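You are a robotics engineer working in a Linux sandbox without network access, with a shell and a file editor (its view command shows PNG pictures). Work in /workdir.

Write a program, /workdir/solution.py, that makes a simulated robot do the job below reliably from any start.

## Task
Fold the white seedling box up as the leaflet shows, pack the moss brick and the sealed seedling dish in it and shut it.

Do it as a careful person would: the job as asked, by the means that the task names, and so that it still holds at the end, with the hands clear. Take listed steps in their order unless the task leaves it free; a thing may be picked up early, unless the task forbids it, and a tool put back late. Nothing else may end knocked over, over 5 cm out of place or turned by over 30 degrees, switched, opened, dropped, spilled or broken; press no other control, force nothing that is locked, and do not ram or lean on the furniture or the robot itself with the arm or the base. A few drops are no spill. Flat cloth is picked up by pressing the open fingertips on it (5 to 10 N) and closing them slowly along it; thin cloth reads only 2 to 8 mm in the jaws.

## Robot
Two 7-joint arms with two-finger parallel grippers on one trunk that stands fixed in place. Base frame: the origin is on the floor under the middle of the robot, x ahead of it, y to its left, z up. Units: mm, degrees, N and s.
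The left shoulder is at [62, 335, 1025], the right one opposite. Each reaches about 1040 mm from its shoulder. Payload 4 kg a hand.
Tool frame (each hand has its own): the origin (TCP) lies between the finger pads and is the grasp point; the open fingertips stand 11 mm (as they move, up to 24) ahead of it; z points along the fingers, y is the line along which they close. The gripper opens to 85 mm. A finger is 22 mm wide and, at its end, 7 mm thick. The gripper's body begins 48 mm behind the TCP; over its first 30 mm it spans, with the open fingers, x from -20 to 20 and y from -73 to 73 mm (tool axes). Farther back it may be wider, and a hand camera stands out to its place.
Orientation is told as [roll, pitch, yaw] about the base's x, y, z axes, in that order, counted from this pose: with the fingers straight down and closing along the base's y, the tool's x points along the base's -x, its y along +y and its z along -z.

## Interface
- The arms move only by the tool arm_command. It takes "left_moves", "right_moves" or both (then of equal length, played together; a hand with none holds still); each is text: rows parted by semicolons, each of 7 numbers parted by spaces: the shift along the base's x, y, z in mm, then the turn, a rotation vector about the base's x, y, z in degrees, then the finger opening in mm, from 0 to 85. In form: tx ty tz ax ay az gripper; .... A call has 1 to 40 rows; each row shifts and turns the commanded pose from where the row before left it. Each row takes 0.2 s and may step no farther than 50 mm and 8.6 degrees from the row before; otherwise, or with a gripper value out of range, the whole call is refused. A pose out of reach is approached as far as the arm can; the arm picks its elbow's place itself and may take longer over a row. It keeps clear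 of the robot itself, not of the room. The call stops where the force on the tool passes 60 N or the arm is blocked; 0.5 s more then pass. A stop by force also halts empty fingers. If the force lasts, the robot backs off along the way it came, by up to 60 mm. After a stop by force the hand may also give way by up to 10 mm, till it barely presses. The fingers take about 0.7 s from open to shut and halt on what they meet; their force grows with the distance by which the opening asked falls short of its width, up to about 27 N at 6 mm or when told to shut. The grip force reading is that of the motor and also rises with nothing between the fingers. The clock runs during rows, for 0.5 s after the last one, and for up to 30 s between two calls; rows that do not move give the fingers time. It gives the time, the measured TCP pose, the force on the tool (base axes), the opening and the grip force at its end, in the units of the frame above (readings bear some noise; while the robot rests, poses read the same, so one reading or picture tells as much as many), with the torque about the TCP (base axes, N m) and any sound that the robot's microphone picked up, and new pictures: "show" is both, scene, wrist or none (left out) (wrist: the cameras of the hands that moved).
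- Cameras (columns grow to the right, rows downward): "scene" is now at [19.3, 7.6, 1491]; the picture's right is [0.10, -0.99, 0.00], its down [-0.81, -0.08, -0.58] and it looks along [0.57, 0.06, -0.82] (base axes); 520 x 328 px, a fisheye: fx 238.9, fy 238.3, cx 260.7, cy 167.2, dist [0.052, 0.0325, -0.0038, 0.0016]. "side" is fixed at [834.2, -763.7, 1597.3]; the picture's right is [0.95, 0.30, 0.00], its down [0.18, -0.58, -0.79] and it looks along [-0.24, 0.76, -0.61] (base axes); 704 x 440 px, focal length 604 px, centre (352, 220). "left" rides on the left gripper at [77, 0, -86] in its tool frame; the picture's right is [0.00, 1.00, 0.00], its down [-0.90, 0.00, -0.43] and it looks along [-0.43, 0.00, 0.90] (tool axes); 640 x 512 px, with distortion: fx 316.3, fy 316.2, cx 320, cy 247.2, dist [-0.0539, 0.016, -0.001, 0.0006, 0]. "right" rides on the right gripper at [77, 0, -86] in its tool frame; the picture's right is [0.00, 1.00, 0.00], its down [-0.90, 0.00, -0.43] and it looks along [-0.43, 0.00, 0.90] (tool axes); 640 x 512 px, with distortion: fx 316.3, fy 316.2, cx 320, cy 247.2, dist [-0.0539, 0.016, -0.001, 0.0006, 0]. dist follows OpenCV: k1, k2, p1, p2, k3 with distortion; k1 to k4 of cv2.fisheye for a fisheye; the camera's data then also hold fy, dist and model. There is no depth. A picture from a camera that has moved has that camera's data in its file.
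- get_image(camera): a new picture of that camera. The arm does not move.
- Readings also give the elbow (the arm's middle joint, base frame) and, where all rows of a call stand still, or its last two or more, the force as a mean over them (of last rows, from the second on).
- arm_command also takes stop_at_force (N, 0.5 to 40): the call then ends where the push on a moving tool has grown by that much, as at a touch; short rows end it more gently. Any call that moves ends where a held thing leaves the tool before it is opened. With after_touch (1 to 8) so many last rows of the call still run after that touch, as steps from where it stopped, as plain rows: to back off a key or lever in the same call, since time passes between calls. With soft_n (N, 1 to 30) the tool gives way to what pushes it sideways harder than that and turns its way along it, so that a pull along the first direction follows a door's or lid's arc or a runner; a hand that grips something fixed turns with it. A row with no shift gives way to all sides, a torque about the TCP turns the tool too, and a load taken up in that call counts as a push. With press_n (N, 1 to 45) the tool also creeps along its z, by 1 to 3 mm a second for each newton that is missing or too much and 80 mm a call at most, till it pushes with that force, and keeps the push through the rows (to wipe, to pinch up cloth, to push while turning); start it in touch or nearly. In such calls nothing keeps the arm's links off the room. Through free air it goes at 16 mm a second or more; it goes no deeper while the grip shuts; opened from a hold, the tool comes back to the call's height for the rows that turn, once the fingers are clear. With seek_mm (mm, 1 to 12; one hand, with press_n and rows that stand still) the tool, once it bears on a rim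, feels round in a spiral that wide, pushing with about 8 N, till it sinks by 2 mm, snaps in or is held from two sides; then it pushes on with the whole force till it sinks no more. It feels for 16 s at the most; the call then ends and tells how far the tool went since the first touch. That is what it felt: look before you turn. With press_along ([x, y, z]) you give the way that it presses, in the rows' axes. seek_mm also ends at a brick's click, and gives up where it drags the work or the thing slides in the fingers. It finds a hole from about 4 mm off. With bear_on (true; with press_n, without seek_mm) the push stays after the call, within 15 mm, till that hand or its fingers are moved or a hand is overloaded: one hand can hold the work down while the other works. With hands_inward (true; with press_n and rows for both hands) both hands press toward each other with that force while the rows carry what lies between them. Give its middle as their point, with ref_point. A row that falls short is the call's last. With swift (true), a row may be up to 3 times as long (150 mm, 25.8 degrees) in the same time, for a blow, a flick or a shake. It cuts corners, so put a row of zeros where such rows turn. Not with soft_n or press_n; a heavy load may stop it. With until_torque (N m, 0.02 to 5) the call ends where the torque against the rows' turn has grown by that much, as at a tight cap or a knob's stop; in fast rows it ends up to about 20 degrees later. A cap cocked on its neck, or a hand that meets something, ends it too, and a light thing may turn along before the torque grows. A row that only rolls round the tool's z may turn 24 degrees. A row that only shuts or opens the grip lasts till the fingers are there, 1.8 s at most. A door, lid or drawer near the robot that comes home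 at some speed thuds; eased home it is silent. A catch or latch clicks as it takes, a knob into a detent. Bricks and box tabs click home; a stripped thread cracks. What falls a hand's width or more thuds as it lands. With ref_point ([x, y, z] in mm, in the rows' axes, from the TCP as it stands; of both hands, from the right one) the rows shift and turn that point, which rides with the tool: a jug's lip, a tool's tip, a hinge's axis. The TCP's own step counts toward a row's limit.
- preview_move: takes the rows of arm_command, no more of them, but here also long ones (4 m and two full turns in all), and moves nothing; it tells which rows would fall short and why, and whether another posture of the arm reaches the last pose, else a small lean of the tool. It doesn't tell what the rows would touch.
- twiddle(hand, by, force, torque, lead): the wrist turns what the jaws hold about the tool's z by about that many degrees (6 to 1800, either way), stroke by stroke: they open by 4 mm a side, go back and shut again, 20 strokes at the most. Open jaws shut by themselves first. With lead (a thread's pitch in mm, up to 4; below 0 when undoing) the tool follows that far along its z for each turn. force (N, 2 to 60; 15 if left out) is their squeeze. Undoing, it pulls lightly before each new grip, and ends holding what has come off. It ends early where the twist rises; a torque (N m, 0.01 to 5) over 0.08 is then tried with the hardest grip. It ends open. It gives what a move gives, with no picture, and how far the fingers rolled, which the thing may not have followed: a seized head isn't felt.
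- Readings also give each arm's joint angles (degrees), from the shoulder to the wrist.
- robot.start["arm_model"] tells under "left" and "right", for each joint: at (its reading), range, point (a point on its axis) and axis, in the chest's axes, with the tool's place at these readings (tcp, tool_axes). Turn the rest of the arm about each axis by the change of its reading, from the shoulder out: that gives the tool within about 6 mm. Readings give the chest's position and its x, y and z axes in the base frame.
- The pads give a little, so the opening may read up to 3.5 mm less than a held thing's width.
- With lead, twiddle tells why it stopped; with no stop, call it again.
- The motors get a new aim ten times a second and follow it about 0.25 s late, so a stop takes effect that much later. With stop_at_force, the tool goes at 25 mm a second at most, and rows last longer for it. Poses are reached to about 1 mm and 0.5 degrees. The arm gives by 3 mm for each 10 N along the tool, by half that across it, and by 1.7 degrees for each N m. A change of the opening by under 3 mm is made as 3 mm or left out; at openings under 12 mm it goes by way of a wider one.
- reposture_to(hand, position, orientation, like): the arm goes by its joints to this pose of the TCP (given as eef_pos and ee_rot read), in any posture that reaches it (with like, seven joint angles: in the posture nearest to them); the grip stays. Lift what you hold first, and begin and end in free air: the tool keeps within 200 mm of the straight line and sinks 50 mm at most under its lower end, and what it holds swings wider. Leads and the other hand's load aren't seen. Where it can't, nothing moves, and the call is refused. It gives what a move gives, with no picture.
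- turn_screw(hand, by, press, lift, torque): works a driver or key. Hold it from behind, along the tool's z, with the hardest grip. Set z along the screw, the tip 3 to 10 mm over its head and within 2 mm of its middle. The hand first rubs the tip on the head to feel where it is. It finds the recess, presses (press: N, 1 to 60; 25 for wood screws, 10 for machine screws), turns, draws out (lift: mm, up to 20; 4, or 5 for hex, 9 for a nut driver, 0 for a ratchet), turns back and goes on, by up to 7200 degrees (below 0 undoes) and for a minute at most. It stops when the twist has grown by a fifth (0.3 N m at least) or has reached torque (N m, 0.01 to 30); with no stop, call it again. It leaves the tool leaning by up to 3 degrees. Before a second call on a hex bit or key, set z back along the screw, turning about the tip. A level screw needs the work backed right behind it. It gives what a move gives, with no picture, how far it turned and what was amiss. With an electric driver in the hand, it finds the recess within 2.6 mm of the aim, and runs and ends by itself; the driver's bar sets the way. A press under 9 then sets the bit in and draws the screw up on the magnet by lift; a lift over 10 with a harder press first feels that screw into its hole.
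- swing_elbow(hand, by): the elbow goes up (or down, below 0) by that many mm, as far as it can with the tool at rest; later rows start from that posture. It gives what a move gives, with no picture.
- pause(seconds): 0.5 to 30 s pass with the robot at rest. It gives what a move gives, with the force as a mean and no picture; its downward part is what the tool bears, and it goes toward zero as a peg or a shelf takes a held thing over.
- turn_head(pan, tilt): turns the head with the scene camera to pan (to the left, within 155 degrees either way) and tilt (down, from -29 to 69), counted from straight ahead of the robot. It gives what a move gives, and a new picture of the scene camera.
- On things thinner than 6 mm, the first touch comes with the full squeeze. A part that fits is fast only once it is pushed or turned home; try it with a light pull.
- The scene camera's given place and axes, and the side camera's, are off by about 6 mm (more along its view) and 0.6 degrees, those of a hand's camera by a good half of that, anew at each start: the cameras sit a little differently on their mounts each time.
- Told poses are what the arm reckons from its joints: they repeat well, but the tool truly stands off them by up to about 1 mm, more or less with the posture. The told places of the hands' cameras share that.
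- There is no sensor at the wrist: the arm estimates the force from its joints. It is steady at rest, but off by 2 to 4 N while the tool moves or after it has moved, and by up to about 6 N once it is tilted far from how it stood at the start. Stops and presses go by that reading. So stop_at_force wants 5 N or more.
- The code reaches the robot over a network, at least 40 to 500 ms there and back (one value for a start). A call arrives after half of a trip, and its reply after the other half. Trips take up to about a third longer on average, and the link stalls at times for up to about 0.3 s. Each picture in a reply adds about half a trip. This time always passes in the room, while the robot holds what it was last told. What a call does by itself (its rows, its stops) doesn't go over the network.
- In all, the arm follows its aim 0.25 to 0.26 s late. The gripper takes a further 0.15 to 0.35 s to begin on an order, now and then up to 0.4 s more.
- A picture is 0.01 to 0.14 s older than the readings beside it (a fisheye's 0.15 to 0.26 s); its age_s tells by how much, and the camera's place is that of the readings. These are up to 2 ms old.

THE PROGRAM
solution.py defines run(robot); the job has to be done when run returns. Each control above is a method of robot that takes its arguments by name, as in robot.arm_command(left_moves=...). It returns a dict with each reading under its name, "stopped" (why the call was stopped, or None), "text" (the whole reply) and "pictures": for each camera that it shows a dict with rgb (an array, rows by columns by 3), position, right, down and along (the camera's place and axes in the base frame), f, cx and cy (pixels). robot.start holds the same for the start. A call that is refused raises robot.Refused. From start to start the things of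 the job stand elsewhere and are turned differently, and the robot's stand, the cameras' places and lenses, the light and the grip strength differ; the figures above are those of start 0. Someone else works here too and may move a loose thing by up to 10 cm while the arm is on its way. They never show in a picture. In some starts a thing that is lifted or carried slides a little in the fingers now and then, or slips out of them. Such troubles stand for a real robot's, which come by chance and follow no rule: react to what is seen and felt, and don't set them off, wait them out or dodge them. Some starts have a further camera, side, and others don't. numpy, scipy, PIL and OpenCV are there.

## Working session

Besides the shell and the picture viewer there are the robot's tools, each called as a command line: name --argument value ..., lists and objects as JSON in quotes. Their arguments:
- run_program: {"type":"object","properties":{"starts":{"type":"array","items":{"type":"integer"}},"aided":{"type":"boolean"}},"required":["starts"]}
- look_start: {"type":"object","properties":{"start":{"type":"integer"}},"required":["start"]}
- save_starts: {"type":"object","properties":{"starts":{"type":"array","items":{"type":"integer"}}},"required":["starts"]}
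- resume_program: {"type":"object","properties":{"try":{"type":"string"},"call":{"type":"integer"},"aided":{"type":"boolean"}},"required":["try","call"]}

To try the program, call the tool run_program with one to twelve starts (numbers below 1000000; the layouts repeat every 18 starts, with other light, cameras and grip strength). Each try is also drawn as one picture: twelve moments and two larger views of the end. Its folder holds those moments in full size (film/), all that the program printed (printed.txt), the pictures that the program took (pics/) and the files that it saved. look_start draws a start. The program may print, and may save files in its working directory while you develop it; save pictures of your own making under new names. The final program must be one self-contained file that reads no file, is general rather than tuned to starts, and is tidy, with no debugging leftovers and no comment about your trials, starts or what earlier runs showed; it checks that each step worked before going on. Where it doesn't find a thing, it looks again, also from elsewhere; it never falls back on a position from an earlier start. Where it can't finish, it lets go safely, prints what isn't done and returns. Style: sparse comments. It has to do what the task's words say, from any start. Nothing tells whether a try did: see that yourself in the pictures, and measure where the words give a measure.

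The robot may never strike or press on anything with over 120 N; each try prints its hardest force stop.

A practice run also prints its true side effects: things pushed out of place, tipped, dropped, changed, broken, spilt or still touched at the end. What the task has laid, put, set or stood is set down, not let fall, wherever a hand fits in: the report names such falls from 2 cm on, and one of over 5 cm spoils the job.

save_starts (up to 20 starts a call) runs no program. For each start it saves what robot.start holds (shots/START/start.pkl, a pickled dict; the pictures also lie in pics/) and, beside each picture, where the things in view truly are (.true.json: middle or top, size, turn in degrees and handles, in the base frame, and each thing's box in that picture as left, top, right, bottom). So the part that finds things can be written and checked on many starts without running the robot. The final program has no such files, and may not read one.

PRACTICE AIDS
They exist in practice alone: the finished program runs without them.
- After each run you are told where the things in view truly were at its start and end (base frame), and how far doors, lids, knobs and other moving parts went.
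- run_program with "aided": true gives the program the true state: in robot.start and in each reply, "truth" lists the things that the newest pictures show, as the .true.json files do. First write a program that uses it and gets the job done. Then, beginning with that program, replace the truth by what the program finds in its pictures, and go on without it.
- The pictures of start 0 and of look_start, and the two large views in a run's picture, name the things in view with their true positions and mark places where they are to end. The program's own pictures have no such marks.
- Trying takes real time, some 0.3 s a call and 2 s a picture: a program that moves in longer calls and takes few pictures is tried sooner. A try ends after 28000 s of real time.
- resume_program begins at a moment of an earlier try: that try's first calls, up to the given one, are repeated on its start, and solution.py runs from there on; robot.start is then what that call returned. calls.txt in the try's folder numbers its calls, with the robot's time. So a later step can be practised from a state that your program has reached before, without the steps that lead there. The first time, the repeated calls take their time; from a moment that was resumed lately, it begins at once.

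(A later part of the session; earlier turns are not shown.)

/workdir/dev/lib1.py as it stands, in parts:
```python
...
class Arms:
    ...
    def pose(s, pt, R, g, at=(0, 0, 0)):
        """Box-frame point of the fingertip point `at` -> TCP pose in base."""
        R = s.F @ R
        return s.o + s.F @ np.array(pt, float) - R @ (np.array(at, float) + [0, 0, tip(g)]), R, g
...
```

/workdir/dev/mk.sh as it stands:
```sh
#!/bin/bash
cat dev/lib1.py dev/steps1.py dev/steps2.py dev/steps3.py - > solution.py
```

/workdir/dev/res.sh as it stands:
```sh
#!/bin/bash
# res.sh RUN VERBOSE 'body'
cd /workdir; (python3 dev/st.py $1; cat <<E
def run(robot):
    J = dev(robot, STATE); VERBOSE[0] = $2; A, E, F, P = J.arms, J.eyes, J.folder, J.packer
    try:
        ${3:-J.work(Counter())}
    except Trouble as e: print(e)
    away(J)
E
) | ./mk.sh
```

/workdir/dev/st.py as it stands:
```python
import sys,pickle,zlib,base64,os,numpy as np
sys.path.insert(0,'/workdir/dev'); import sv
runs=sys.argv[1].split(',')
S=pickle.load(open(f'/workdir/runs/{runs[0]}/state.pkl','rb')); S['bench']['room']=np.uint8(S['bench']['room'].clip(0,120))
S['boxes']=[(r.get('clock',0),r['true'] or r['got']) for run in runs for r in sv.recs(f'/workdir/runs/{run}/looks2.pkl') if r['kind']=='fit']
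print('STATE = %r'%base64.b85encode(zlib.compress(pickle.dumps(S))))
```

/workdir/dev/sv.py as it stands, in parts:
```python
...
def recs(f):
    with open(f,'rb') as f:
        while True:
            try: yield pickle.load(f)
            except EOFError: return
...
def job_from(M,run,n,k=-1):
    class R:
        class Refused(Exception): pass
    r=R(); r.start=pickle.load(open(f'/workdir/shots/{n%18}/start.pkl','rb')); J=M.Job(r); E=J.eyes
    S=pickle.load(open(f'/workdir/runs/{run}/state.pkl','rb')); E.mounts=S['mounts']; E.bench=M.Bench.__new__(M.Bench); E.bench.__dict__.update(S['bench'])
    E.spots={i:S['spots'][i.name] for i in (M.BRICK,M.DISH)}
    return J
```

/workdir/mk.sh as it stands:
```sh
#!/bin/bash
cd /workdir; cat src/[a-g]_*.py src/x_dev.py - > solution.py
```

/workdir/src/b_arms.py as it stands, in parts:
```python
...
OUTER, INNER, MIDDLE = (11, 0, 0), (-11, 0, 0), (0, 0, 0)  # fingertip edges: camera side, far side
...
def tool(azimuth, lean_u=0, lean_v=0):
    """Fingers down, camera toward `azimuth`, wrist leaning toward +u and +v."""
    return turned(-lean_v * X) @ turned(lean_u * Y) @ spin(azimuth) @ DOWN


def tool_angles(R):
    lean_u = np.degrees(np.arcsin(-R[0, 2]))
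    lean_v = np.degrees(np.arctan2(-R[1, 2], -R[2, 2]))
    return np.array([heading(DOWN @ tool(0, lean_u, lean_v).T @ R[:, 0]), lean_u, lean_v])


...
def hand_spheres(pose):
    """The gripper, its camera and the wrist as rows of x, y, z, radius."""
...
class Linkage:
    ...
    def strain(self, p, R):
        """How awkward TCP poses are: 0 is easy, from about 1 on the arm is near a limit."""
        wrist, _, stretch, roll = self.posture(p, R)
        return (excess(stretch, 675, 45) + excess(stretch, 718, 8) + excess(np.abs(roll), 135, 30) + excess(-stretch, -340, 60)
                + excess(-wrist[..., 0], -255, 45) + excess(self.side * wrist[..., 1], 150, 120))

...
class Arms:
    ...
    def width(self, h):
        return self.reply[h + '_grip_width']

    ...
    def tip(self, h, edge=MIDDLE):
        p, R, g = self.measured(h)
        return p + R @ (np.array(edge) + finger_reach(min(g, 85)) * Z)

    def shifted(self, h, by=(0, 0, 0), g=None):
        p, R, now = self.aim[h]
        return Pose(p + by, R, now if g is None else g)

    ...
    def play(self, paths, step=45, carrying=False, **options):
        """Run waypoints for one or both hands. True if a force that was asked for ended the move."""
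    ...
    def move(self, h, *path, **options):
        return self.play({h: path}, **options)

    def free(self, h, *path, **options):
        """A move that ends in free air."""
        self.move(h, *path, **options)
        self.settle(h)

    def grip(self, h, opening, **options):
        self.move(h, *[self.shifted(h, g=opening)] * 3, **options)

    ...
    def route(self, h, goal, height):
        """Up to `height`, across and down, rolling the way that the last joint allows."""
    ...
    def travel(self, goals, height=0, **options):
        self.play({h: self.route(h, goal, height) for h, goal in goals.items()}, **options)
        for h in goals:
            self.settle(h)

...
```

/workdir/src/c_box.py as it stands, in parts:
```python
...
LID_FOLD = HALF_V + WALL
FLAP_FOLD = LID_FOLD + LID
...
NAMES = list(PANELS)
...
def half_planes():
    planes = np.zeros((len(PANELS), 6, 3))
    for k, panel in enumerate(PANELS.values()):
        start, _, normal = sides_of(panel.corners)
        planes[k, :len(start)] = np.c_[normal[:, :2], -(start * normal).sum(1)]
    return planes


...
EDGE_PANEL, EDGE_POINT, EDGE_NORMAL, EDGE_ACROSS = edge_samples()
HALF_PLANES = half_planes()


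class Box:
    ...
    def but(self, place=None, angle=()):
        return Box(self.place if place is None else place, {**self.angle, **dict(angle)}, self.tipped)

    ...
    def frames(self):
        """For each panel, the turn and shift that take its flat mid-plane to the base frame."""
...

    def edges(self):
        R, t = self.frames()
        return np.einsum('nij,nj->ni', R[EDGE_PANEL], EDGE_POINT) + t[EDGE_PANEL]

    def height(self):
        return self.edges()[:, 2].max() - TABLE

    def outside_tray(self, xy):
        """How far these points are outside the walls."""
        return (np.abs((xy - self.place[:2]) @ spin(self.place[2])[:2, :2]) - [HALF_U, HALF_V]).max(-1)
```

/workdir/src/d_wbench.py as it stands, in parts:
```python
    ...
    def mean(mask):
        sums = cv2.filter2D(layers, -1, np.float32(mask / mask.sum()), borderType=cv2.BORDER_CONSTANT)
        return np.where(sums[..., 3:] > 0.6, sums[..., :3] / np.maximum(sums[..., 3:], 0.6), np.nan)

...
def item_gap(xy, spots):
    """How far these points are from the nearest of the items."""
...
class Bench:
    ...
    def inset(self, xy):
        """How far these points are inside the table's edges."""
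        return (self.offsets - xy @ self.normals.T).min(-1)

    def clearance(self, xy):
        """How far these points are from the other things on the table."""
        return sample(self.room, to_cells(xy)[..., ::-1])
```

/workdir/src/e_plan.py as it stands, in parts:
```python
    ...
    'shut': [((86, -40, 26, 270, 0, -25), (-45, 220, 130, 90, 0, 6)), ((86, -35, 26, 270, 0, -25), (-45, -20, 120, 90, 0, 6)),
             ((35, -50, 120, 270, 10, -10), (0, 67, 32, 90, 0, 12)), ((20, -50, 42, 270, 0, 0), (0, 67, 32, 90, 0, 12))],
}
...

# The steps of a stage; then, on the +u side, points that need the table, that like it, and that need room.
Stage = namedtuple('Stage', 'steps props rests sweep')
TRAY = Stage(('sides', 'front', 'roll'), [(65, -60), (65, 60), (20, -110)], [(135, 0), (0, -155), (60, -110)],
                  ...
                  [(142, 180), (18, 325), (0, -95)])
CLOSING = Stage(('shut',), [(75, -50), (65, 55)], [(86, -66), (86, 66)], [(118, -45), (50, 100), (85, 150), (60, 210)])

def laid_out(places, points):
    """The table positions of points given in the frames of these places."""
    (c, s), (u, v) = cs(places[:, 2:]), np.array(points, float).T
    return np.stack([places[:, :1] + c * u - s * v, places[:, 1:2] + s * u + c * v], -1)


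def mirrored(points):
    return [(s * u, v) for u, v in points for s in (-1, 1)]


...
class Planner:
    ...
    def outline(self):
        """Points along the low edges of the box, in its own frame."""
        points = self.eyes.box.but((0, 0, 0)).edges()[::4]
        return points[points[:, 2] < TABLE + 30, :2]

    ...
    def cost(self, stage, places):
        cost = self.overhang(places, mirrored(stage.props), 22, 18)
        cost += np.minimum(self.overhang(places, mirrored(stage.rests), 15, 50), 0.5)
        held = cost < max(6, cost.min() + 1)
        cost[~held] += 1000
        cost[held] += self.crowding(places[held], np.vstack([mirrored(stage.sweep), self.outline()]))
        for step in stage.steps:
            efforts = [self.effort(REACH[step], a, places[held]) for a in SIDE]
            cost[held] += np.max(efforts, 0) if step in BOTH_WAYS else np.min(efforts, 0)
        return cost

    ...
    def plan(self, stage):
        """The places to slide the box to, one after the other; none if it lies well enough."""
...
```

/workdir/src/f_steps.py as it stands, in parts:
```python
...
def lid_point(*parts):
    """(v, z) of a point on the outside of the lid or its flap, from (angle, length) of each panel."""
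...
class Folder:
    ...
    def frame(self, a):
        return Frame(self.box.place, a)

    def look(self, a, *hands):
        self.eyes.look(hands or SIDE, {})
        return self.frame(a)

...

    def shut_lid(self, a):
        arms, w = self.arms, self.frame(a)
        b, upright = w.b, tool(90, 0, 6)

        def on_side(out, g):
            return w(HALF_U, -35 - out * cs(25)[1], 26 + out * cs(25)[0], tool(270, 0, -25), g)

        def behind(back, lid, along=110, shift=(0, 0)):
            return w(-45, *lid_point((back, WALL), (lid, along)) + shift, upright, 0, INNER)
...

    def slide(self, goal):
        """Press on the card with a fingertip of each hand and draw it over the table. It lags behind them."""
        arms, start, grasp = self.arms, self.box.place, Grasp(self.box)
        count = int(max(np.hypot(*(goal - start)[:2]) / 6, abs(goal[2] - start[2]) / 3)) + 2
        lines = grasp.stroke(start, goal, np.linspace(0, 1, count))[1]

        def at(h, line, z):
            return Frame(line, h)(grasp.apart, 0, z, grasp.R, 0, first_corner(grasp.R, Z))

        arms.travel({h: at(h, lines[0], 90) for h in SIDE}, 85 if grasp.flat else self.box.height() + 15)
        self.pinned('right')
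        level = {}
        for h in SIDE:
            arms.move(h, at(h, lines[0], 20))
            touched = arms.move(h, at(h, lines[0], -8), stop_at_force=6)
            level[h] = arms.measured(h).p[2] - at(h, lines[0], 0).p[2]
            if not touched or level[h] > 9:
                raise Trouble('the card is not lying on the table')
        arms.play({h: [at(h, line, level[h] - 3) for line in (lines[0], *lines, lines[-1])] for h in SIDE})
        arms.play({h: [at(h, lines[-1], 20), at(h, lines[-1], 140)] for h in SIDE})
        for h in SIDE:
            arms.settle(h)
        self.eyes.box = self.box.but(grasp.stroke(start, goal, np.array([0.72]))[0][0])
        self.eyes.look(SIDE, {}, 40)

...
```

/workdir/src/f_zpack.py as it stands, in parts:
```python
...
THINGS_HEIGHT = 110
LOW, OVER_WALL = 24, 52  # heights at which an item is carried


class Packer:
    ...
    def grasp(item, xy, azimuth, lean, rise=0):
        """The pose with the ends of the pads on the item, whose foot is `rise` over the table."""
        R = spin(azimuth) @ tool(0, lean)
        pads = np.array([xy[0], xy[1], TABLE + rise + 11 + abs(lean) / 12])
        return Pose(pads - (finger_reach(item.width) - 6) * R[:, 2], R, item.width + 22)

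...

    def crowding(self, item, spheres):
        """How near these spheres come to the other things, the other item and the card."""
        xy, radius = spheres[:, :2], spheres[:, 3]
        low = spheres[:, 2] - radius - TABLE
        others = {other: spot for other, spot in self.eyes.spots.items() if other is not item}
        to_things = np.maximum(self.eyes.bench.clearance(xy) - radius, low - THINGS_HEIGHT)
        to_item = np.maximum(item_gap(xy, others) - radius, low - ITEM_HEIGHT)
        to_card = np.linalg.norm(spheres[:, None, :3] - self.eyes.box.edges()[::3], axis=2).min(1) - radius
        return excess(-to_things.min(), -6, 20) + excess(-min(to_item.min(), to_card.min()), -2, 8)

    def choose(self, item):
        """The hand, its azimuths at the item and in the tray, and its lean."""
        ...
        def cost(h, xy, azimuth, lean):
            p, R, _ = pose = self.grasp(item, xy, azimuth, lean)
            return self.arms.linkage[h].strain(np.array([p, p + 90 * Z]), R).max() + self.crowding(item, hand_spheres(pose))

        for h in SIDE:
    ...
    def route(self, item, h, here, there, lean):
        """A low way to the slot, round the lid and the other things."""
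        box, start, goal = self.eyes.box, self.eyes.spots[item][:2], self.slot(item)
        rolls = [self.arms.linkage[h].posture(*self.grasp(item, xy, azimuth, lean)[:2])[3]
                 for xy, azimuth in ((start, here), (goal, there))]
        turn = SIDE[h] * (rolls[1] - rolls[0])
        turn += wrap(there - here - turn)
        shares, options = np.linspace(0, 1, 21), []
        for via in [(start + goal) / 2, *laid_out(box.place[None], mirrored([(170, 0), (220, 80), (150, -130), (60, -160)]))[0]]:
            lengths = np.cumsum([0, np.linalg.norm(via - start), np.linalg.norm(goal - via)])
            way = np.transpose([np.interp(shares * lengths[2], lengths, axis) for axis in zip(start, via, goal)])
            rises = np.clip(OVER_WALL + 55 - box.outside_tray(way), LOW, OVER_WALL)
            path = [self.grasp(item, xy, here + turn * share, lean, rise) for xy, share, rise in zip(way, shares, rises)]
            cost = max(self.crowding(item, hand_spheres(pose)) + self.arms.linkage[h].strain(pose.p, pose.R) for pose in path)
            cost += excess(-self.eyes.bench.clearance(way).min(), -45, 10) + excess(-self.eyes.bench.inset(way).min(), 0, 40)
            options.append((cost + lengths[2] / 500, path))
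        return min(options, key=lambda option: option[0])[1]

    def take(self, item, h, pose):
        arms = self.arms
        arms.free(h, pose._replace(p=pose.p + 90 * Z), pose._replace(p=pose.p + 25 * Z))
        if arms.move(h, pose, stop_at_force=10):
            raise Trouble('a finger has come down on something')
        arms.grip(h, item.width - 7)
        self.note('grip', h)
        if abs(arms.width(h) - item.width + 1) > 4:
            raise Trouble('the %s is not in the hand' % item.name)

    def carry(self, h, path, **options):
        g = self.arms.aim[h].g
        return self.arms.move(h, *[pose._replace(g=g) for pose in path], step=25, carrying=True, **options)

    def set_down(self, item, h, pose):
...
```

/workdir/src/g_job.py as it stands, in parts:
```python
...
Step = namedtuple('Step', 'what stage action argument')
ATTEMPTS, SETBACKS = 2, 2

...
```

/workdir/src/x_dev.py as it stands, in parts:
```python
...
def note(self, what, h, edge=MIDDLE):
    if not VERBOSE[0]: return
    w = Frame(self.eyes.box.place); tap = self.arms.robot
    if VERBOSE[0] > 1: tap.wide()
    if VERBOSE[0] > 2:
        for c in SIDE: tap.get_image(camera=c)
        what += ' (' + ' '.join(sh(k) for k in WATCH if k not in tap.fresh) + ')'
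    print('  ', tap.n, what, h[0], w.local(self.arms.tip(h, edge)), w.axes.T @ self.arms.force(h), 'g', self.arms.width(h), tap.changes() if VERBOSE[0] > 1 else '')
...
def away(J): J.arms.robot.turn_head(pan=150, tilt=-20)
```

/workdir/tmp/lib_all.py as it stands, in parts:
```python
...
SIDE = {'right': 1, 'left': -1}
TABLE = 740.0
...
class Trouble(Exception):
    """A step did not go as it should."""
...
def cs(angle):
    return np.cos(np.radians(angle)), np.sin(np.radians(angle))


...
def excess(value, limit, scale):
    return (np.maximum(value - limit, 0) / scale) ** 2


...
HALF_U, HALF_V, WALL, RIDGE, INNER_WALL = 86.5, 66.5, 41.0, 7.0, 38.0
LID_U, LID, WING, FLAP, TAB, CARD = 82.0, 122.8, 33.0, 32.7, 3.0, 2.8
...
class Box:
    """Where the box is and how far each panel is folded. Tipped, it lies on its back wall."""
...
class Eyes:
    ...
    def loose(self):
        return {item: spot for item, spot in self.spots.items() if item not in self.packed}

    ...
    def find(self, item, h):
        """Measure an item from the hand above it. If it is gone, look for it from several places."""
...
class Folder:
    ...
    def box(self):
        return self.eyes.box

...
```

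resume_program --try "runs/084_start13" --call 266 --aided true

```text
start 13: the program ran to its end; ended at 527 s after 8 calls; force stops 0; side effects: none; picture: runs/087_start13/film.png
truly, at the start (base frame, mm): white seedling box middle [478.0, 129.0, 741.0], turned -78.0 degrees; moss brick middle [712.0, -54.0, 748.0], turned 27.0 degrees; white seedling box inside top [479.0, 129.0, 743.0], turned -78.0 degrees; sealed seedling dish middle [546.0, -74.0, 748.0], turned 115.0 degrees; white seedling box right side middle [500.0, 24.0, 741.0], turned to 0.0 degrees (shut 90.0, open 0.0); red vent plug middle [728.0, -170.0, 750.0], turned 135.0 degrees; white seedling box right front ear middle [413.0, 6.0, 741.0], turned to -0.0 degrees (shut 90.0, open 0.0); white seedling box left side middle [456.0, 234.0, 741.0], turned to 0.0 degrees (shut 90.0, open 0.0); white seedling box right back ear middle [584.0, 42.0, 741.0], turned to 0.0 degrees (shut 90.0, open 0.0); white seedling box left back ear middle [541.0, 251.0, 741.0], turned to 0.0 degrees (shut 90.0, open 0.0); white seedling box left front ear middle [369.0, 216.0, 741.0], turned to -0.0 degrees (shut 90.0, open 0.0); white seedling box back wall middle [563.0, 147.0, 741.0], turned to -0.0 degrees (shut 90.0, open 0.0); red vent plug middle [774.0, -216.0, 750.0], turned 135.0 degrees; white seedling box left lid wing middle [626.0, 259.0, 741.0], turned to 0.0 degrees (shut 90.0, open 0.0); white seedling box front wall middle [392.0, 111.0, 741.0], turned to -0.0 degrees (shut 90.0, open 0.0); white seedling box right lid wing middle [666.0, 69.0, 741.0], turned to 0.0 degrees (shut 90.0, open 0.0)
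truly, at the end (base frame, mm): white seedling box middle [429.0, 90.0, 741.0], turned -75.0 degrees; moss brick middle [668.0, 19.0, 748.0], turned 23.0 degrees; white seedling box inside top [431.0, 91.0, 743.0], turned -75.0 degrees; sealed seedling dish middle [546.0, -74.0, 748.0], turned 115.0 degrees; red vent plug middle [728.0, -170.0, 750.0], turned 135.0 degrees; white seedling box right lid wing middle [590.0, 49.0, 814.0], turned to 89.0 degrees (shut 90.0, open 0.0); red vent plug middle [774.0, -216.0, 750.0], turned 135.0 degrees; clear dome middle [880.0, -95.0, 790.0], turned -45.0 degrees; white seedling box right back ear middle [509.0, 46.0, 762.0], turned to 85.2 degrees (shut 90.0, open 0.0); white seedling box lid flap middle [626.0, 144.0, 851.0], turned to 45.4 degrees (shut 90.0, open 0.0); white seedling box lid middle [575.0, 130.0, 800.0], turned to 0.2 degrees (shut 90.0, open 0.0); black gauge tube middle [845.0, -244.0, 762.0], turned 135.0 degrees; orange float middle [795.0, -293.0, 773.0], turned 135.0 degrees; white seedling box back wall middle [510.0, 112.0, 753.0], turned to 34.6 degrees (shut 90.0, open 0.0); white seedling box right side middle [452.0, 6.0, 762.0], turned to 88.9 degrees (shut 90.0, open 0.0); white seedling box left lid wing middle [547.0, 207.0, 814.0], turned to 89.9 degrees (shut 90.0, open 0.0)
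truly, parts that move: white seedling box right side turns from 90 (shut) to 0 (open) degrees: 0 at the start, 0 to 88.9 on the way, 88.9 at the end; white seedling box right front ear turns from 90 (shut) to 0 (open) degrees: -0 at the start, -0 to 89.5 on the way, 89.5 at the end; white seedling box left side turns from 90 (shut) to 0 (open) degrees: 0 at the start, 0 to 88.9 on the way, 88.9 at the end; white seedling box right back ear turns from 90 (shut) to 0 (open) degrees: 0 at the start, 0 to 85.2 on the way, 85.2 at the end; white seedling box left back ear turns from 90 (shut) to 0 (open) degrees: 0 at the start, 0 to 85.7 on the way, 85.7 at the end; white seedling box left front ear turns from 90 (shut) to 0 (open) degrees: -0 at the start, -0 to 89.5 on the way, 89.5 at the end; white seedling box back wall turns from 90 (shut) to 0 (open) degrees: -0 at the start, -0 to 34.6 on the way, 34.6 at the end; white seedling box left lid wing turns from 90 (shut) to 0 (open) degrees: 0 at the start, 0 to 89.9 on the way, 89.9 at the end
1 508s pack the moss brick  [429.  90. -75.]
   right 27.0 105.0 -10
   4 moss brick [713.5 -52.5  26. ] 0.76 off [1.5 1.5] -1 z 8
   7 grip r [210.8 238.3   4.9] [ 1.4 -1.   1.4] g 41.2 
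the moss brick is not in the hand
```

```bash
cd /workdir; python3 - <<'E'
s=open('src/f_zpack.py').read()
a=s.index("    def take(self"); b=s.index("    def carry(")
s=s[:a]+'''    def take(self, item, h, pose):
        arms, above = self.arms, pose._replace(p=pose.p + 90 * Z)
        arms.free(h, above, pose._replace(p=pose.p + 25 * Z))
        if not arms.move(h, pose, stop_at_force=10):
            arms.grip(h, item.width - 7)
            self.note('grip', h)
            if abs(arms.width(h) - item.width + 1) < 4:
                return
            arms.grip(h, pose.g)
        arms.free(h, above)
        self.eyes.find(item, h)
        raise Trouble('the %s was not between the fingers' % item.name)

'''+s[b:]
open('src/f_zpack.py','w').write(s)
s=open('src/g_job.py').read()
s=s.replace("ATTEMPTS, SETBACKS = 2, 2","ATTEMPTS, SETBACKS = 4, 4")
open('src/g_job.py','w').write(s)
E
dev/res.sh 069_start13,084_start13 1 "J.run()"
```

```text
(no output)
```

resume_program --try "runs/084_start13" --call 266 --aided true

```text
start 13: the program ran to its end; ended at 884 s after 143 calls; force stops 0; side effects: none; picture: runs/088_start13/film.png
truly, at the start (base frame, mm): white seedling box middle [478.0, 129.0, 741.0], turned -78.0 degrees; moss brick middle [712.0, -54.0, 748.0], turned 27.0 degrees; white seedling box inside top [479.0, 129.0, 743.0], turned -78.0 degrees; sealed seedling dish middle [546.0, -74.0, 748.0], turned 115.0 degrees; white seedling box right side middle [500.0, 24.0, 741.0], turned to 0.0 degrees (shut 90.0, open 0.0); red vent plug middle [728.0, -170.0, 750.0], turned 135.0 degrees; white seedling box right front ear middle [413.0, 6.0, 741.0], turned to -0.0 degrees (shut 90.0, open 0.0); white seedling box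 left side middle [456.0, 234.0, 741.0], turned to 0.0 degrees (shut 90.0, open 0.0); white seedling box right back ear middle [584.0, 42.0, 741.0], turned to 0.0 degrees (shut 90.0, open 0.0); white seedling box left back ear middle [541.0, 251.0, 741.0], turned to 0.0 degrees (shut 90.0, open 0.0); white seedling box left front ear middle [369.0, 216.0, 741.0], turned to -0.0 degrees (shut 90.0, open 0.0); white seedling box back wall middle [563.0, 147.0, 741.0], turned to -0.0 degrees (shut 90.0, open 0.0); red vent plug middle [774.0, -216.0, 750.0], turned 135.0 degrees; white seedling box left lid wing middle [626.0, 259.0, 741.0], turned to 0.0 degrees (shut 90.0, open 0.0); white seedling box front wall middle [392.0, 111.0, 741.0], turned to -0.0 degrees (shut 90.0, open 0.0); white seedling box right lid wing middle [666.0, 69.0, 741.0], turned to 0.0 degrees (shut 90.0, open 0.0)
truly, at the end (base frame, mm): white seedling box middle [348.0, 125.0, 741.0], turned -47.0 degrees; moss brick middle [325.0, 151.0, 751.0], turned 133.0 degrees; white seedling box inside top [350.0, 126.0, 743.0], turned -47.0 degrees; sealed seedling dish middle [377.0, 98.0, 751.0], turned 113.0 degrees; white seedling box left back ear middle [351.0, 215.0, 762.0], turned to 89.1 degrees (shut 90.0, open 0.0); white seedling box left lid wing middle [295.0, 187.0, 784.0], turned to 89.4 degrees (shut 90.0, open 0.0); white seedling box back wall middle [398.0, 172.0, 762.0], turned to 85.2 degrees (shut 90.0, open 0.0); white seedling box lid middle [356.0, 132.0, 798.0], turned to 80.1 degrees (shut 90.0, open 0.0); white seedling box left side middle [289.0, 188.0, 762.0], turned to 88.8 degrees (shut 90.0, open 0.0); white seedling box right back ear middle [438.0, 122.0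, 762.0], turned to 89.1 degrees (shut 90.0, open 0.0); white seedling box lid flap middle [309.0, 88.0, 798.0], turned to 86.6 degrees (shut 90.0, open 0.0); white seedling box right lid wing middle [408.0, 68.0, 784.0], turned to 88.6 degrees (shut 90.0, open 0.0); white seedling box wall top middle [302.0, 81.0, 783.0], turned to 87.8 degrees (shut 90.0, open 0.0); white seedling box right side middle [408.0, 62.0, 762.0], turned to 89.1 degrees (shut 90.0, open 0.0); white seedling box front wall middle [300.0, 79.0, 762.0], turned to 89.2 degrees (shut 90.0, open 0.0)
truly, parts that move: white seedling box right side turns from 90 (shut) to 0 (open) degrees: 0 at the start, 0 to 89.1 on the way, 89.1 at the end; white seedling box right front ear turns from 90 (shut) to 0 (open) degrees: -0 at the start, -0 to 89.5 on the way, 89.5 at the end; white seedling box left side turns from 90 (shut) to 0 (open) degrees: 0 at the start, 0 to 88.9 on the way, 88.8 at the end; white seedling box right back ear turns from 90 (shut) to 0 (open) degrees: 0 at the start, 0 to 90.1 on the way, 89.1 at the end; white seedling box left back ear turns from 90 (shut) to 0 (open) degrees: 0 at the start, 0 to 90.1 on the way, 89.1 at the end; white seedling box left front ear turns from 90 (shut) to 0 (open) degrees: -0 at the start, -0 to 89.5 on the way, 89.5 at the end; white seedling box back wall turns from 90 (shut) to 0 (open) degrees: -0 at the start, -0 to 90.6 on the way, 85.2 at the end; white seedling box left lid wing turns from 90 (shut) to 0 (open) degrees: 0 at the start, 0 to 89.9 on the way, 89.4 at the end
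.76 off [1.5 1.5] -1 z 8
   7 grip r [210.7 239.2   4.7] [ 1.6 -2.6  1.9] g 41.2 
   10 moss brick [707.5 -52.5 132. ] -0.01 off [ 39.5 -71.5] -71 z 8
   22 moss brick [668.   19.5  22. ] 0.66 off [0.  0.5] -1 z 8
Setback: the moss brick was not where it had been
   40 @429,90,-75 BAC 35 FLA 45 FRO 89 INN 92 lbe 86 lfe 90 ls 89 lw 90 rbe 85 rfe 90 rs 89 rw 89 TOP 87 | {'INN': (106, 92), 'lfe': (76, 90)}
40 614s pack the moss brick  [429.  90. -75.]
   left 202.0 -75.0 0
   43 moss brick [666.5  19.5  22. ] 0.78 off [-1.5  0.5] -1 z 8
   46 grip l [131.5 212.7   4.8] [1.1 0.5 0.7] g 48.0 
   48 @349,127,-47 BAC 30 | ERR the box is not as expected | off [ 80. -37. -28.]
   50 down l [131.4 213.3   5.2] [-0.  -0.1  1.7] g 48.0 
Setback: the box is not as expected
   70  | {'lfe': (77, 90)}
70 705s pack the moss brick  [349. 127. -47.]
   left 202.0 -47.0 10
   73 moss brick [666.5  19.5  22. ] 0.74 off [-1.5  1.5] 0 z 8
   76 grip l [295.6 158.4   6. ] [0.1 0.6 0.6] g 48.0 
   79 over l [-34.2   0.8  58.1] [ 0.8  0.2 -0.9] g 48.0 
   80 down l [-34.5   0.2   8.6] [1.9 0.  1.7] g 48.0 
   83 moss brick [326.9 154.5 132. ] 0.67 off [ 0.9 -0.5] 0 z 11
83 741s pack the seedling dish  [349. 127. -47.]
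   left 315.0 -47.41147032250856 0
   86 seedling dish [549. -74.   0.] 0.54 off [3. 0.] 65 z 8
   89 grip l [283.5  10.7   5.4] [ 0.9 -0.6  1.4] g 54.0 
   92 over l [42.1  1.6 56.9] [ 2.2 -0.8  0.4] g 54.0 
   93 down l [41.6  1.5  8.2] [ 0.3 -0.4  0.5] g 54.0 
   96 seedling dish [376.4 100.2   0. ] 0.31 off [-1.6  0.2] 68 z 11
96 764s shut the lid right [350. 128. -48.]
   104 seated l [-44.4  -6.3 139.6] [-0.7  1.6  1.1] g 0.0 
   107 50 l [-44.2 -25.4 121.7] [-0.4  0.8  2.6] g 0.0 
   108 taken r [ 35.7 -59.6 114. ] [ 0.8 -1.7  3.6] g 0.0 
   109 backstop l [ 0.4 79.  29.6] [ 1.6  1.6 -0.1] g 80.8 
   110 tuck r [ 36.2 -63.7  99.2] [ 1.5 -2.4  3.2] g 0.0 
   111 tuck r [ 36.5 -66.6  83.5] [ 1.1 -4.6  4.4] g 0.0 
   112 tuck r [ 36.3 -67.7  68.4] [ 1.3 -5.7  4.7] g 0.0 
   113 tuck r [ 36.4 -66.9  59.5] [-0.2 -5.   4.1] g 0.0 
   114 tuck r [ 36.  -67.1  51.8] [ 1.9 -4.9  6.3] g 0.0 
   115 tuck r [ 36.2 -67.8  47.6] [ 1.3 -5.1  7.2] g 0.0 
   117 off r [ 21.9 -46.2  80.9] [ 1.8 -2.   0.9] g 0.0 
Setback: the flap is not inside the front wall
   137 @348,125,-47 BAC 85 FLA 87 lbe 89 LID 80 rbe 89 | ERR the box is not as expected | off [ 2.2  3.9 -0.5] | {'BAC': (30, 85), 'LID': (0, 80), 'FLA': (48, 87)}
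Setback: the box is not as expected
Not done: shut the lid
```

View /workdir/runs/088_start13/film.png

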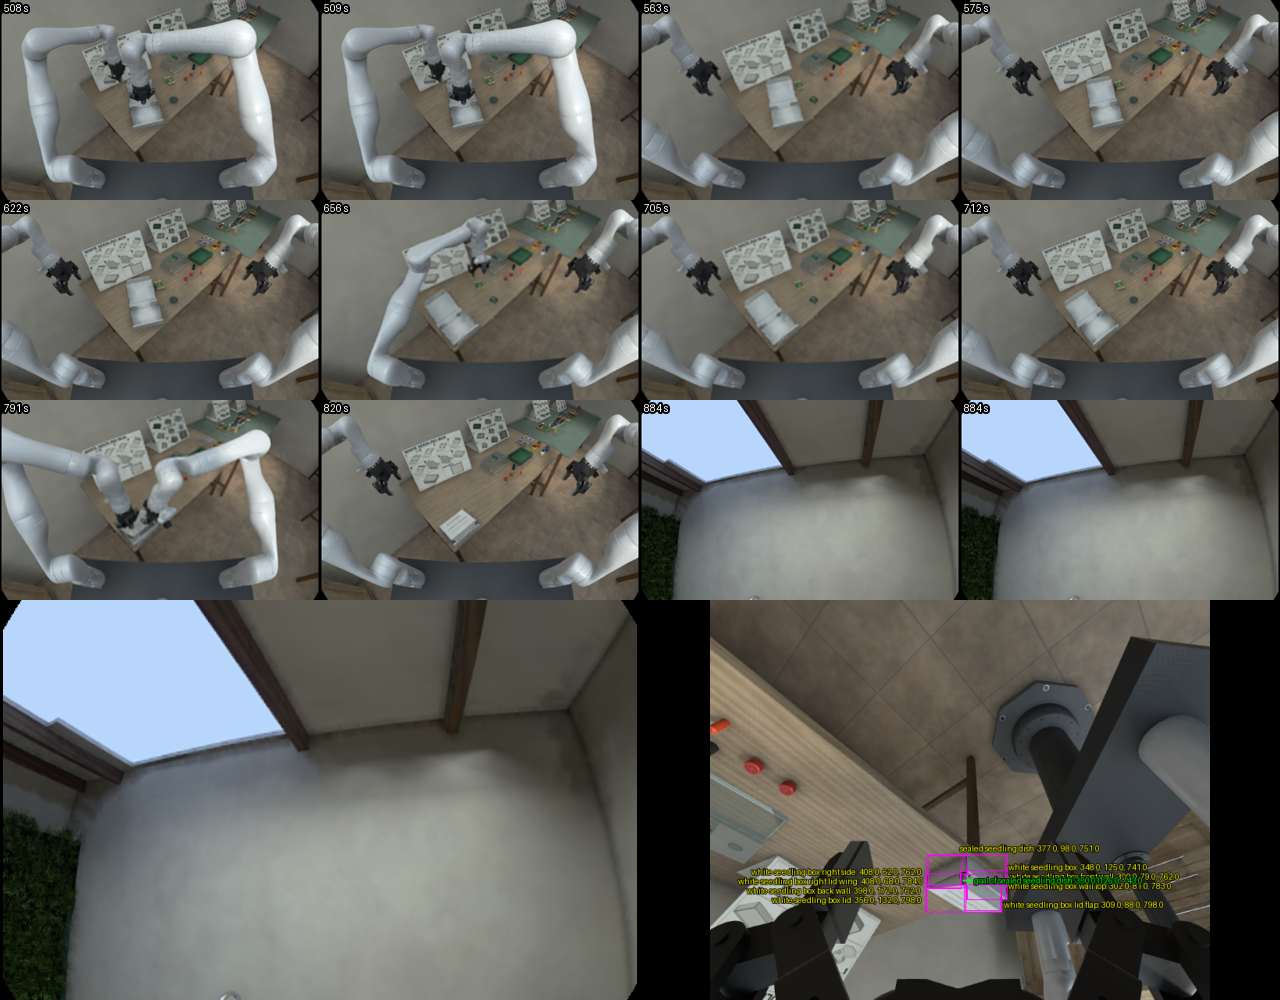

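```bash
cd /workdir; ls runs/088_start13/pics | tr '\n' ' ' | cut -c1-1500; python3 - <<'E'
import sys; sys.path.insert(0,'dev'); import sv, numpy as np, cv2
M=sv.lib(); J=sv.job_from(M,'069_start13',13); R=[r for r in sv.recs('runs/088_start13/looks2.pkl') if r['kind']=='fit']
J.eyes.box=M.Box(*R[0]['true']); P=J.packer; J.eyes.spots[M.BRICK]=np.array([666.5,19.5,22])
for pose in P.route(M.BRICK,'left',202,-75,0)[::2]: print(pose.p.round(), M.tool_angles(pose.R).round(), P.crowding(M.BRICK,M.hand_spheres(pose)).round(2), J.arms.linkage['left'].strain(pose.p,pose.R).round(2))
E
```

```text
308_right.json 308_right.png 309_scene.json 309_scene.png 312_right.json 312_right.png 318_right.json 318_right.png 320_scene.json 320_scene.png 322_right.json 322_right.png 324_right.json 324_right.png 327_left.json 327_left.png 329_left.json 329_left.png 338_scene.json 338_scene.png 340_right.json 340_right.png 342_right.json 342_right.png 345_left.json 345_left.png 348_left.json 348_left.png 350_scene.json 350_scene.png 353_left.json 353_left.png 358_left.json 358_left.png 370_scene.json 370_scene.png 372_right.json 372_right.png 374_right.json 374_right.png 377_left.json 377_left.png 379_left.json 379_left.png 382_scene.json 382_scene.png 385_left.json 385_left.png 390_left.json 390_left.png 395_left.json 395_left.png 398_left.json 398_left.png 404_left.json 404_left.png 409_left.json 409_left.png 412_right.json 412_right.png 413_left.json 413_left.png 440_scene.json 440_scene.png 442_right.json 442_right.png 444_right.json 444_right.png 447_left.json 447_left.png 449_left.json 449_left.png 451_scene.json 451_scene.png 457_scene.json 457_scene.png 
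[666.  20. 790.] [-158.   -0.   -0.] 3.93 0.09
[642.  30. 790.] [-150.   -0.   -0.] 0.42 0.0
[618.  40. 790.] [-141.   -0.   -0.] 1.1 0.0
[593.  50. 792.] [-133.   -0.   -0.] 1.52 0.0
[569.  61. 812.] [-125.   -0.   -0.] 0.07 0.0
[544.  71. 818.] [-116.   -0.   -0.] 0.89 0.0
[520.  81. 818.] [-108.   -0.   -0.] 0.0 0.0
[496.  92. 818.] [-100.   -0.   -0.] 0.0 0.0
[471. 102. 818.] [-92.  -0.  -0.] 0.0 0.0
[447. 112. 818.] [-83.  -0.  -0.] 0.0 0.0
[422. 122. 818.] [-75.  -0.  -0.] 0.0 0.0
```

```bash
cd /workdir; python3 - <<'E'
s=open('src/c_box.py').read()
s=s.replace('''HALF_PLANES = half_planes()
''','''HALF_PLANES = half_planes()
LID_POINT = np.mgrid[-70:71:14, LID_FOLD + 12:FLAP_FOLD:14, 0:1].reshape(3, -1).T
''')
s=s.replace('''    def edges(self):
        R, t = self.frames()
        return np.einsum('nij,nj->ni', R[EDGE_PANEL], EDGE_POINT) + t[EDGE_PANEL]

    def height(self):
        return self.edges()[:, 2].max() - TABLE
''','''    def points(self):
        """Points along the panels' edges and across the lid."""
        (R, t), k, lid = self.frames(), EDGE_PANEL[::3], NAMES.index('lid')
        return np.vstack([np.einsum('nij,nj->ni', R[k], EDGE_POINT[::3]) + t[k], LID_POINT @ R[lid].T + t[lid]])

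    def height(self):
        return self.points()[:, 2].max() - TABLE
''')
open('src/c_box.py','w').write(s)
s=open('src/e_plan.py').read()
s=s.replace("points = self.eyes.box.but((0, 0, 0)).edges()[::4]","points = self.eyes.box.but((0, 0, 0)).points()")
s=s.replace('''# The steps of a stage; then, on the +u side, points that need the table, that like it, and that need room.
Stage = namedtuple('Stage', 'steps props rests sweep')''','''# The steps of a stage; then, on the +u side, points that need the table, that like it, that need room,
# and points from which the items should be a hand's width away.
Stage = namedtuple('Stage', 'steps props rests sweep aloof', defaults=[()])''')
s=s.replace('''[(118, -45), (50, 100), (85, 150), (60, 210)])''','''[(118, -45), (50, 100), (85, 150), (60, 210)],
                [(65, -40), (65, 40), (90, 120), (90, 190), (30, 200)])''')
s=s.replace('''        for step in stage.steps:
            efforts''','''        if stage.aloof:
            cost[held] += excess(-item_gap(laid_out(places[held], mirrored(stage.aloof)), self.eyes.loose()).min(1), -75, 30)
        for step in stage.steps:
            efforts''')
open('src/e_plan.py','w').write(s)
s=open('src/f_zpack.py').read()
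s=s.replace("self.eyes.box.edges()[::3]","self.eyes.box.points()")
a=s.index("        shares, options = np.linspace"); b=s.index("        return min(options, key=lambda option: option[0])[1]")
s=s[:a]+'''        shares, options = np.linspace(0, 1, 25), []
        for via, s in [(via, s) for via in DETOURS for s in (-1, 1)]:
            corners = np.vstack([start, *[laid_out(box.place[None], [(s * u, v)])[0] for u, v in via], goal])
            lengths = np.r_[0, np.linalg.norm(np.diff(corners, axis=0), axis=1).cumsum()]
            way = np.transpose([np.interp(shares * lengths[-1], lengths, axis) for axis in corners.T])
            rises = np.clip(OVER_WALL + 55 - box.outside_tray(way), LOW, OVER_WALL)
            for turned_by in np.array([shares, np.minimum(3 * shares, 1), np.maximum(2 * shares - 1, 0)]):
                path = [self.grasp(item, xy, here + turn * share, lean, rise) for xy, share, rise in zip(way, turned_by, rises)]
                cost = np.array([self.awkward(item, h, pose) for pose in path])
                cost += excess(-self.eyes.bench.clearance(way), -45, 20) + excess(-self.eyes.bench.inset(way), 0, 40)
                options.append((cost.max() + (cost.mean() + 0.2) * lengths[-1] / 100, path))
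'''+s[b:]
s=s.replace('''LOW, OVER_WALL = 24, 52  # heights at which an item is carried
''','''LOW, OVER_WALL = 24, 52  # heights at which an item is carried
DETOURS = [], [(170, 0)], [(220, 60)], [(220, 220), (200, 20)], [(90, 330), (220, 250), (200, 20)], [(150, -130)], [(60, -160)]
''')
s=s.replace('''    def crowding(self, item, spheres):
        """How near these spheres come to the other things, the other item and the card."""
''','''    def awkward(self, item, h, pose):
        """The arm's strain, and how near the hand comes to the other things, the other item and the card."""
        spheres = hand_spheres(pose)
''')
s=s.replace("        return excess(-to_things.min(), -6, 20) + excess(-min(to_item.min(), to_card.min()), -2, 8)",
"        return (self.arms.linkage[h].strain(pose.p, pose.R) + excess(-to_things.min(), -6, 20)\n                + excess(-min(to_item.min(), to_card.min()), -5, 8))")
s=s.replace('''            p, R, _ = pose = self.grasp(item, xy, azimuth, lean)
            return self.arms.linkage[h].strain(np.array([p, p + 90 * Z]), R).max() + self.crowding(item, hand_spheres(pose))
''','''            return max(self.awkward(item, h, self.grasp(item, xy, azimuth, lean, rise)) for rise in (0, 45, 90))
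''')
open('src/f_zpack.py','w').write(s)
E
grep -n "edges()" src/*.py; python3 - <<'E'
import sys,time; sys.path.insert(0,'dev'); import sv, numpy as np, cv2
M=sv.lib(); J=sv.job_from(M,'069_start13',13); R=[r for r in sv.recs('runs/088_start13/looks2.pkl') if r['kind']=='fit']
J.eyes.box=M.Box(*R[0]['true']); P=J.packer; J.eyes.spots[M.BRICK]=np.array([666.5,19.5,22])
for k in range(2):
    t=time.time(); c=P.choose(M.BRICK); print(c,time.time()-t)
    for pose in P.route(M.BRICK,*c)[::3]: print(pose.p.round(), M.tool_angles(pose.R).round(), P.awkward(M.BRICK,c[0],pose).round(2))
    print(time.time()-t); way=J.planner.plan(M.CLOSING); print(way,time.time()-t)
    if way: J.eyes.box.place=way[-1]
E
```

```text
('left', np.float64(202.0), np.float64(-75.0), 0) 0.19010305404663086
[666.  20. 790.] [-158.   -0.   -0.] 5.66
[629. -20. 790.] [-127.   -0.   -0.] 0.0
[591. -59. 790.] [-96.  -0.  -0.] 0.0
[553. -98. 790.] [-75.  -0.  -0.] 0.0
[524. -70. 790.] [-75.  -0.  -0.] 0.0
[499. -22. 818.] [-75.  -0.  -0.] 0.0
[473.  26. 818.] [-75.  -0.  -0.] 0.0
[448.  74. 818.] [-75.  -0.  -0.] 0.0
[422. 122. 818.] [-75.  -0.  -0.] 0.0
1.354952096939087
[array([440., 180., -75.])] 2.8518035411834717
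('left', np.float64(202.0), np.float64(-75.0), 10) 0.21776270866394043
[664.  18. 791.] [-158.   -9.   -4.] 0.0
[619.   3. 791.] [-147.   -8.   -5.] 0.0
[575. -12. 791.] [-137.   -7.   -7.] 0.0
[542.   2. 791.] [-126.   -6.   -8.] 0.0
[520.  43. 810.] [-116.   -4.   -9.] 0.0
[499.  85. 819.] [-106.   -3.  -10.] 0.0
[477. 126. 819.] [-96.  -1. -10.] 0.0
[456. 168. 819.] [-85.   1. -10.] 0.0
[434. 210. 819.] [-75.   3. -10.] 0.0
2.0963382720947266
[] 3.700796365737915
```

```bash
cd /workdir; python3 - <<'E'
s=open('src/f_steps.py').read()
a=s.index("    def shut_lid(self, a):"); b=s.index("    def slide(self, goal):")
s=s[:a]+'''    def raise_lid(self, a):
        """Hand `a` holds the tray by a side while `b` brings the lid forward, till it holds it by its edge."""
        arms, w = self.arms, self.frame(a)
        R = tool(90, 0, 6)

        def on_side(out, g):
            return w(HALF_U, -35 - out * cs(25)[1], 26 + out * cs(25)[0], tool(270, 0, -25), g)

        def on_edge(back, lid, dv, dz):
            return w(-45, *lid_point((back, WALL), (lid, LID + 1.3)) + (dv, dz), R, 0, INNER)

        def behind(back, lid, along=110):
            return on_edge(back, lid, 0, -14) if back + lid < 89 else w(-45, *lid_point((back, WALL), (lid, along)), R, 0, INNER)

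        arms.travel({a: on_side(90, 30), w.b: w(-60, 215, 200, R)}, 190)
        w = self.look(a)
        arms.move(a, on_side(40, 30))
        if arms.move(a, on_side(0, 30), stop_at_force=8):
            raise Trouble('a finger has come down on something')
        arms.grip(a, 0)
        if arms.width(a) < 0.8:
            raise Trouble('the side wall is not between the fingers')
        arms.move(a, arms.shifted(a, -4 * Z))
        back, lid = self.box.angle['back'], min(self.box.angle['lid'], 30)
        self.eyes.box = self.box.but(angle={'back': 45, 'lid': 30})
        arms.move(w.b, on_edge(back, lid, 22, 40), on_edge(back, lid, 22, -14), *[behind(t, lid) for t in np.linspace(back, 87, 8)],
                  *[behind(90, t) for t in np.arange(lid, 37, 6)], behind(90, 37, 117), behind(90, 38, 125), *[on_edge(90, 38, -9, -0.5)] * 2)
        self.note('seated %.1f' % arms.width(a), w.b)
        arms.grip(a, 20)
        arms.free(a, on_side(40, 20), w(150, -100, 110, tool(270, 0, -25)))
        arms.move(w.b, on_edge(90, 44, -9, -0.5), on_edge(90, 50, -9, -0.5))
        self.note('50', w.b)

    def shut_lid(self, a):
        """One finger guides the flap in behind the front wall, the other presses the lid; hand `b` backs the box."""
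        arms, w = self.arms, self.frame(a)

        def astride(v, z, lean=15):
            return w(44, v, z, tool(0, 6, -lean), 45, (0, 22.5, 0))

        def on_flap(lid, flap):
            return astride(*lid_point((90, WALL), (lid, LID), (flap, 20)))

        def backstop(v, z):
            return w(0, v, z, tool(90, 0, 12), 80, INNER)

        if self.box.angle['back'] + self.box.angle['lid'] < 140:
            self.raise_lid(a)
            w = self.frame(a)
            arms.travel({a: w(130, -60, 160, tool(0, 6, -15), 45)})
            arms.move(a, astride(-48, 145), on_flap(51, 58))
            self.note('taken', a)
            arms.move(w.b, arms.shifted(w.b, w.way(0, 5, 20)), w(-45, 60, 140, tool(90, 0, 12), 80))
        else:
            arms.travel({a: astride(-60, 145), w.b: backstop(110, 140)}, 140)
            w = self.look(a)
        arms.move(w.b, backstop(90, 80), backstop(78, 32), backstop(67.5, 32))
        self.note('backstop', w.b)
        for q in [(56, 72), (62, 84), (68, 96), (72, 104), (75, 104)]:
            arms.move(a, on_flap(*q))
            self.note('tuck', a)
        for q in [(-55.5, 51), (-57, 48.5, 8), (-58.5, 46, 0), (-58.5, 43, 0)]:
            blocked = arms.move(a, astride(*q), stop_at_force=25)
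            self.note('down %d' % blocked, a)
        if arms.tip(a)[2] > TABLE + 49:
            raise Trouble('the flap is not inside the front wall')
        arms.play({a: [astride(-60, 60, 0), astride(-75, 150, 0)], w.b: [backstop(90, 40), backstop(100, 150)]})
        self.eyes.look(SIDE, {'back': 88, 'lid': 92, 'flap': 87})

'''+s[b:]
open('src/f_steps.py','w').write(s)
s=open('src/e_plan.py').read()
s=s.replace("((35, -50, 120, 270, 10, -10), (0, 67, 32, 90, 0, 12)), ((20, -50, 42, 270, 0, 0), (0, 67, 32, 90, 0, 12))],","((44, -35, 55, 0, 6, -15), (0, 67, 32, 90, 0, 12))],")
open('src/e_plan.py','w').write(s)
E
dev/res.sh 069_start13,084_start13 0 "F.shut_lid = lambda a, f=F.shut_lid: (VERBOSE.__setitem__(0, 2), f(a)); J.run()"
```

```text
(no output)
```

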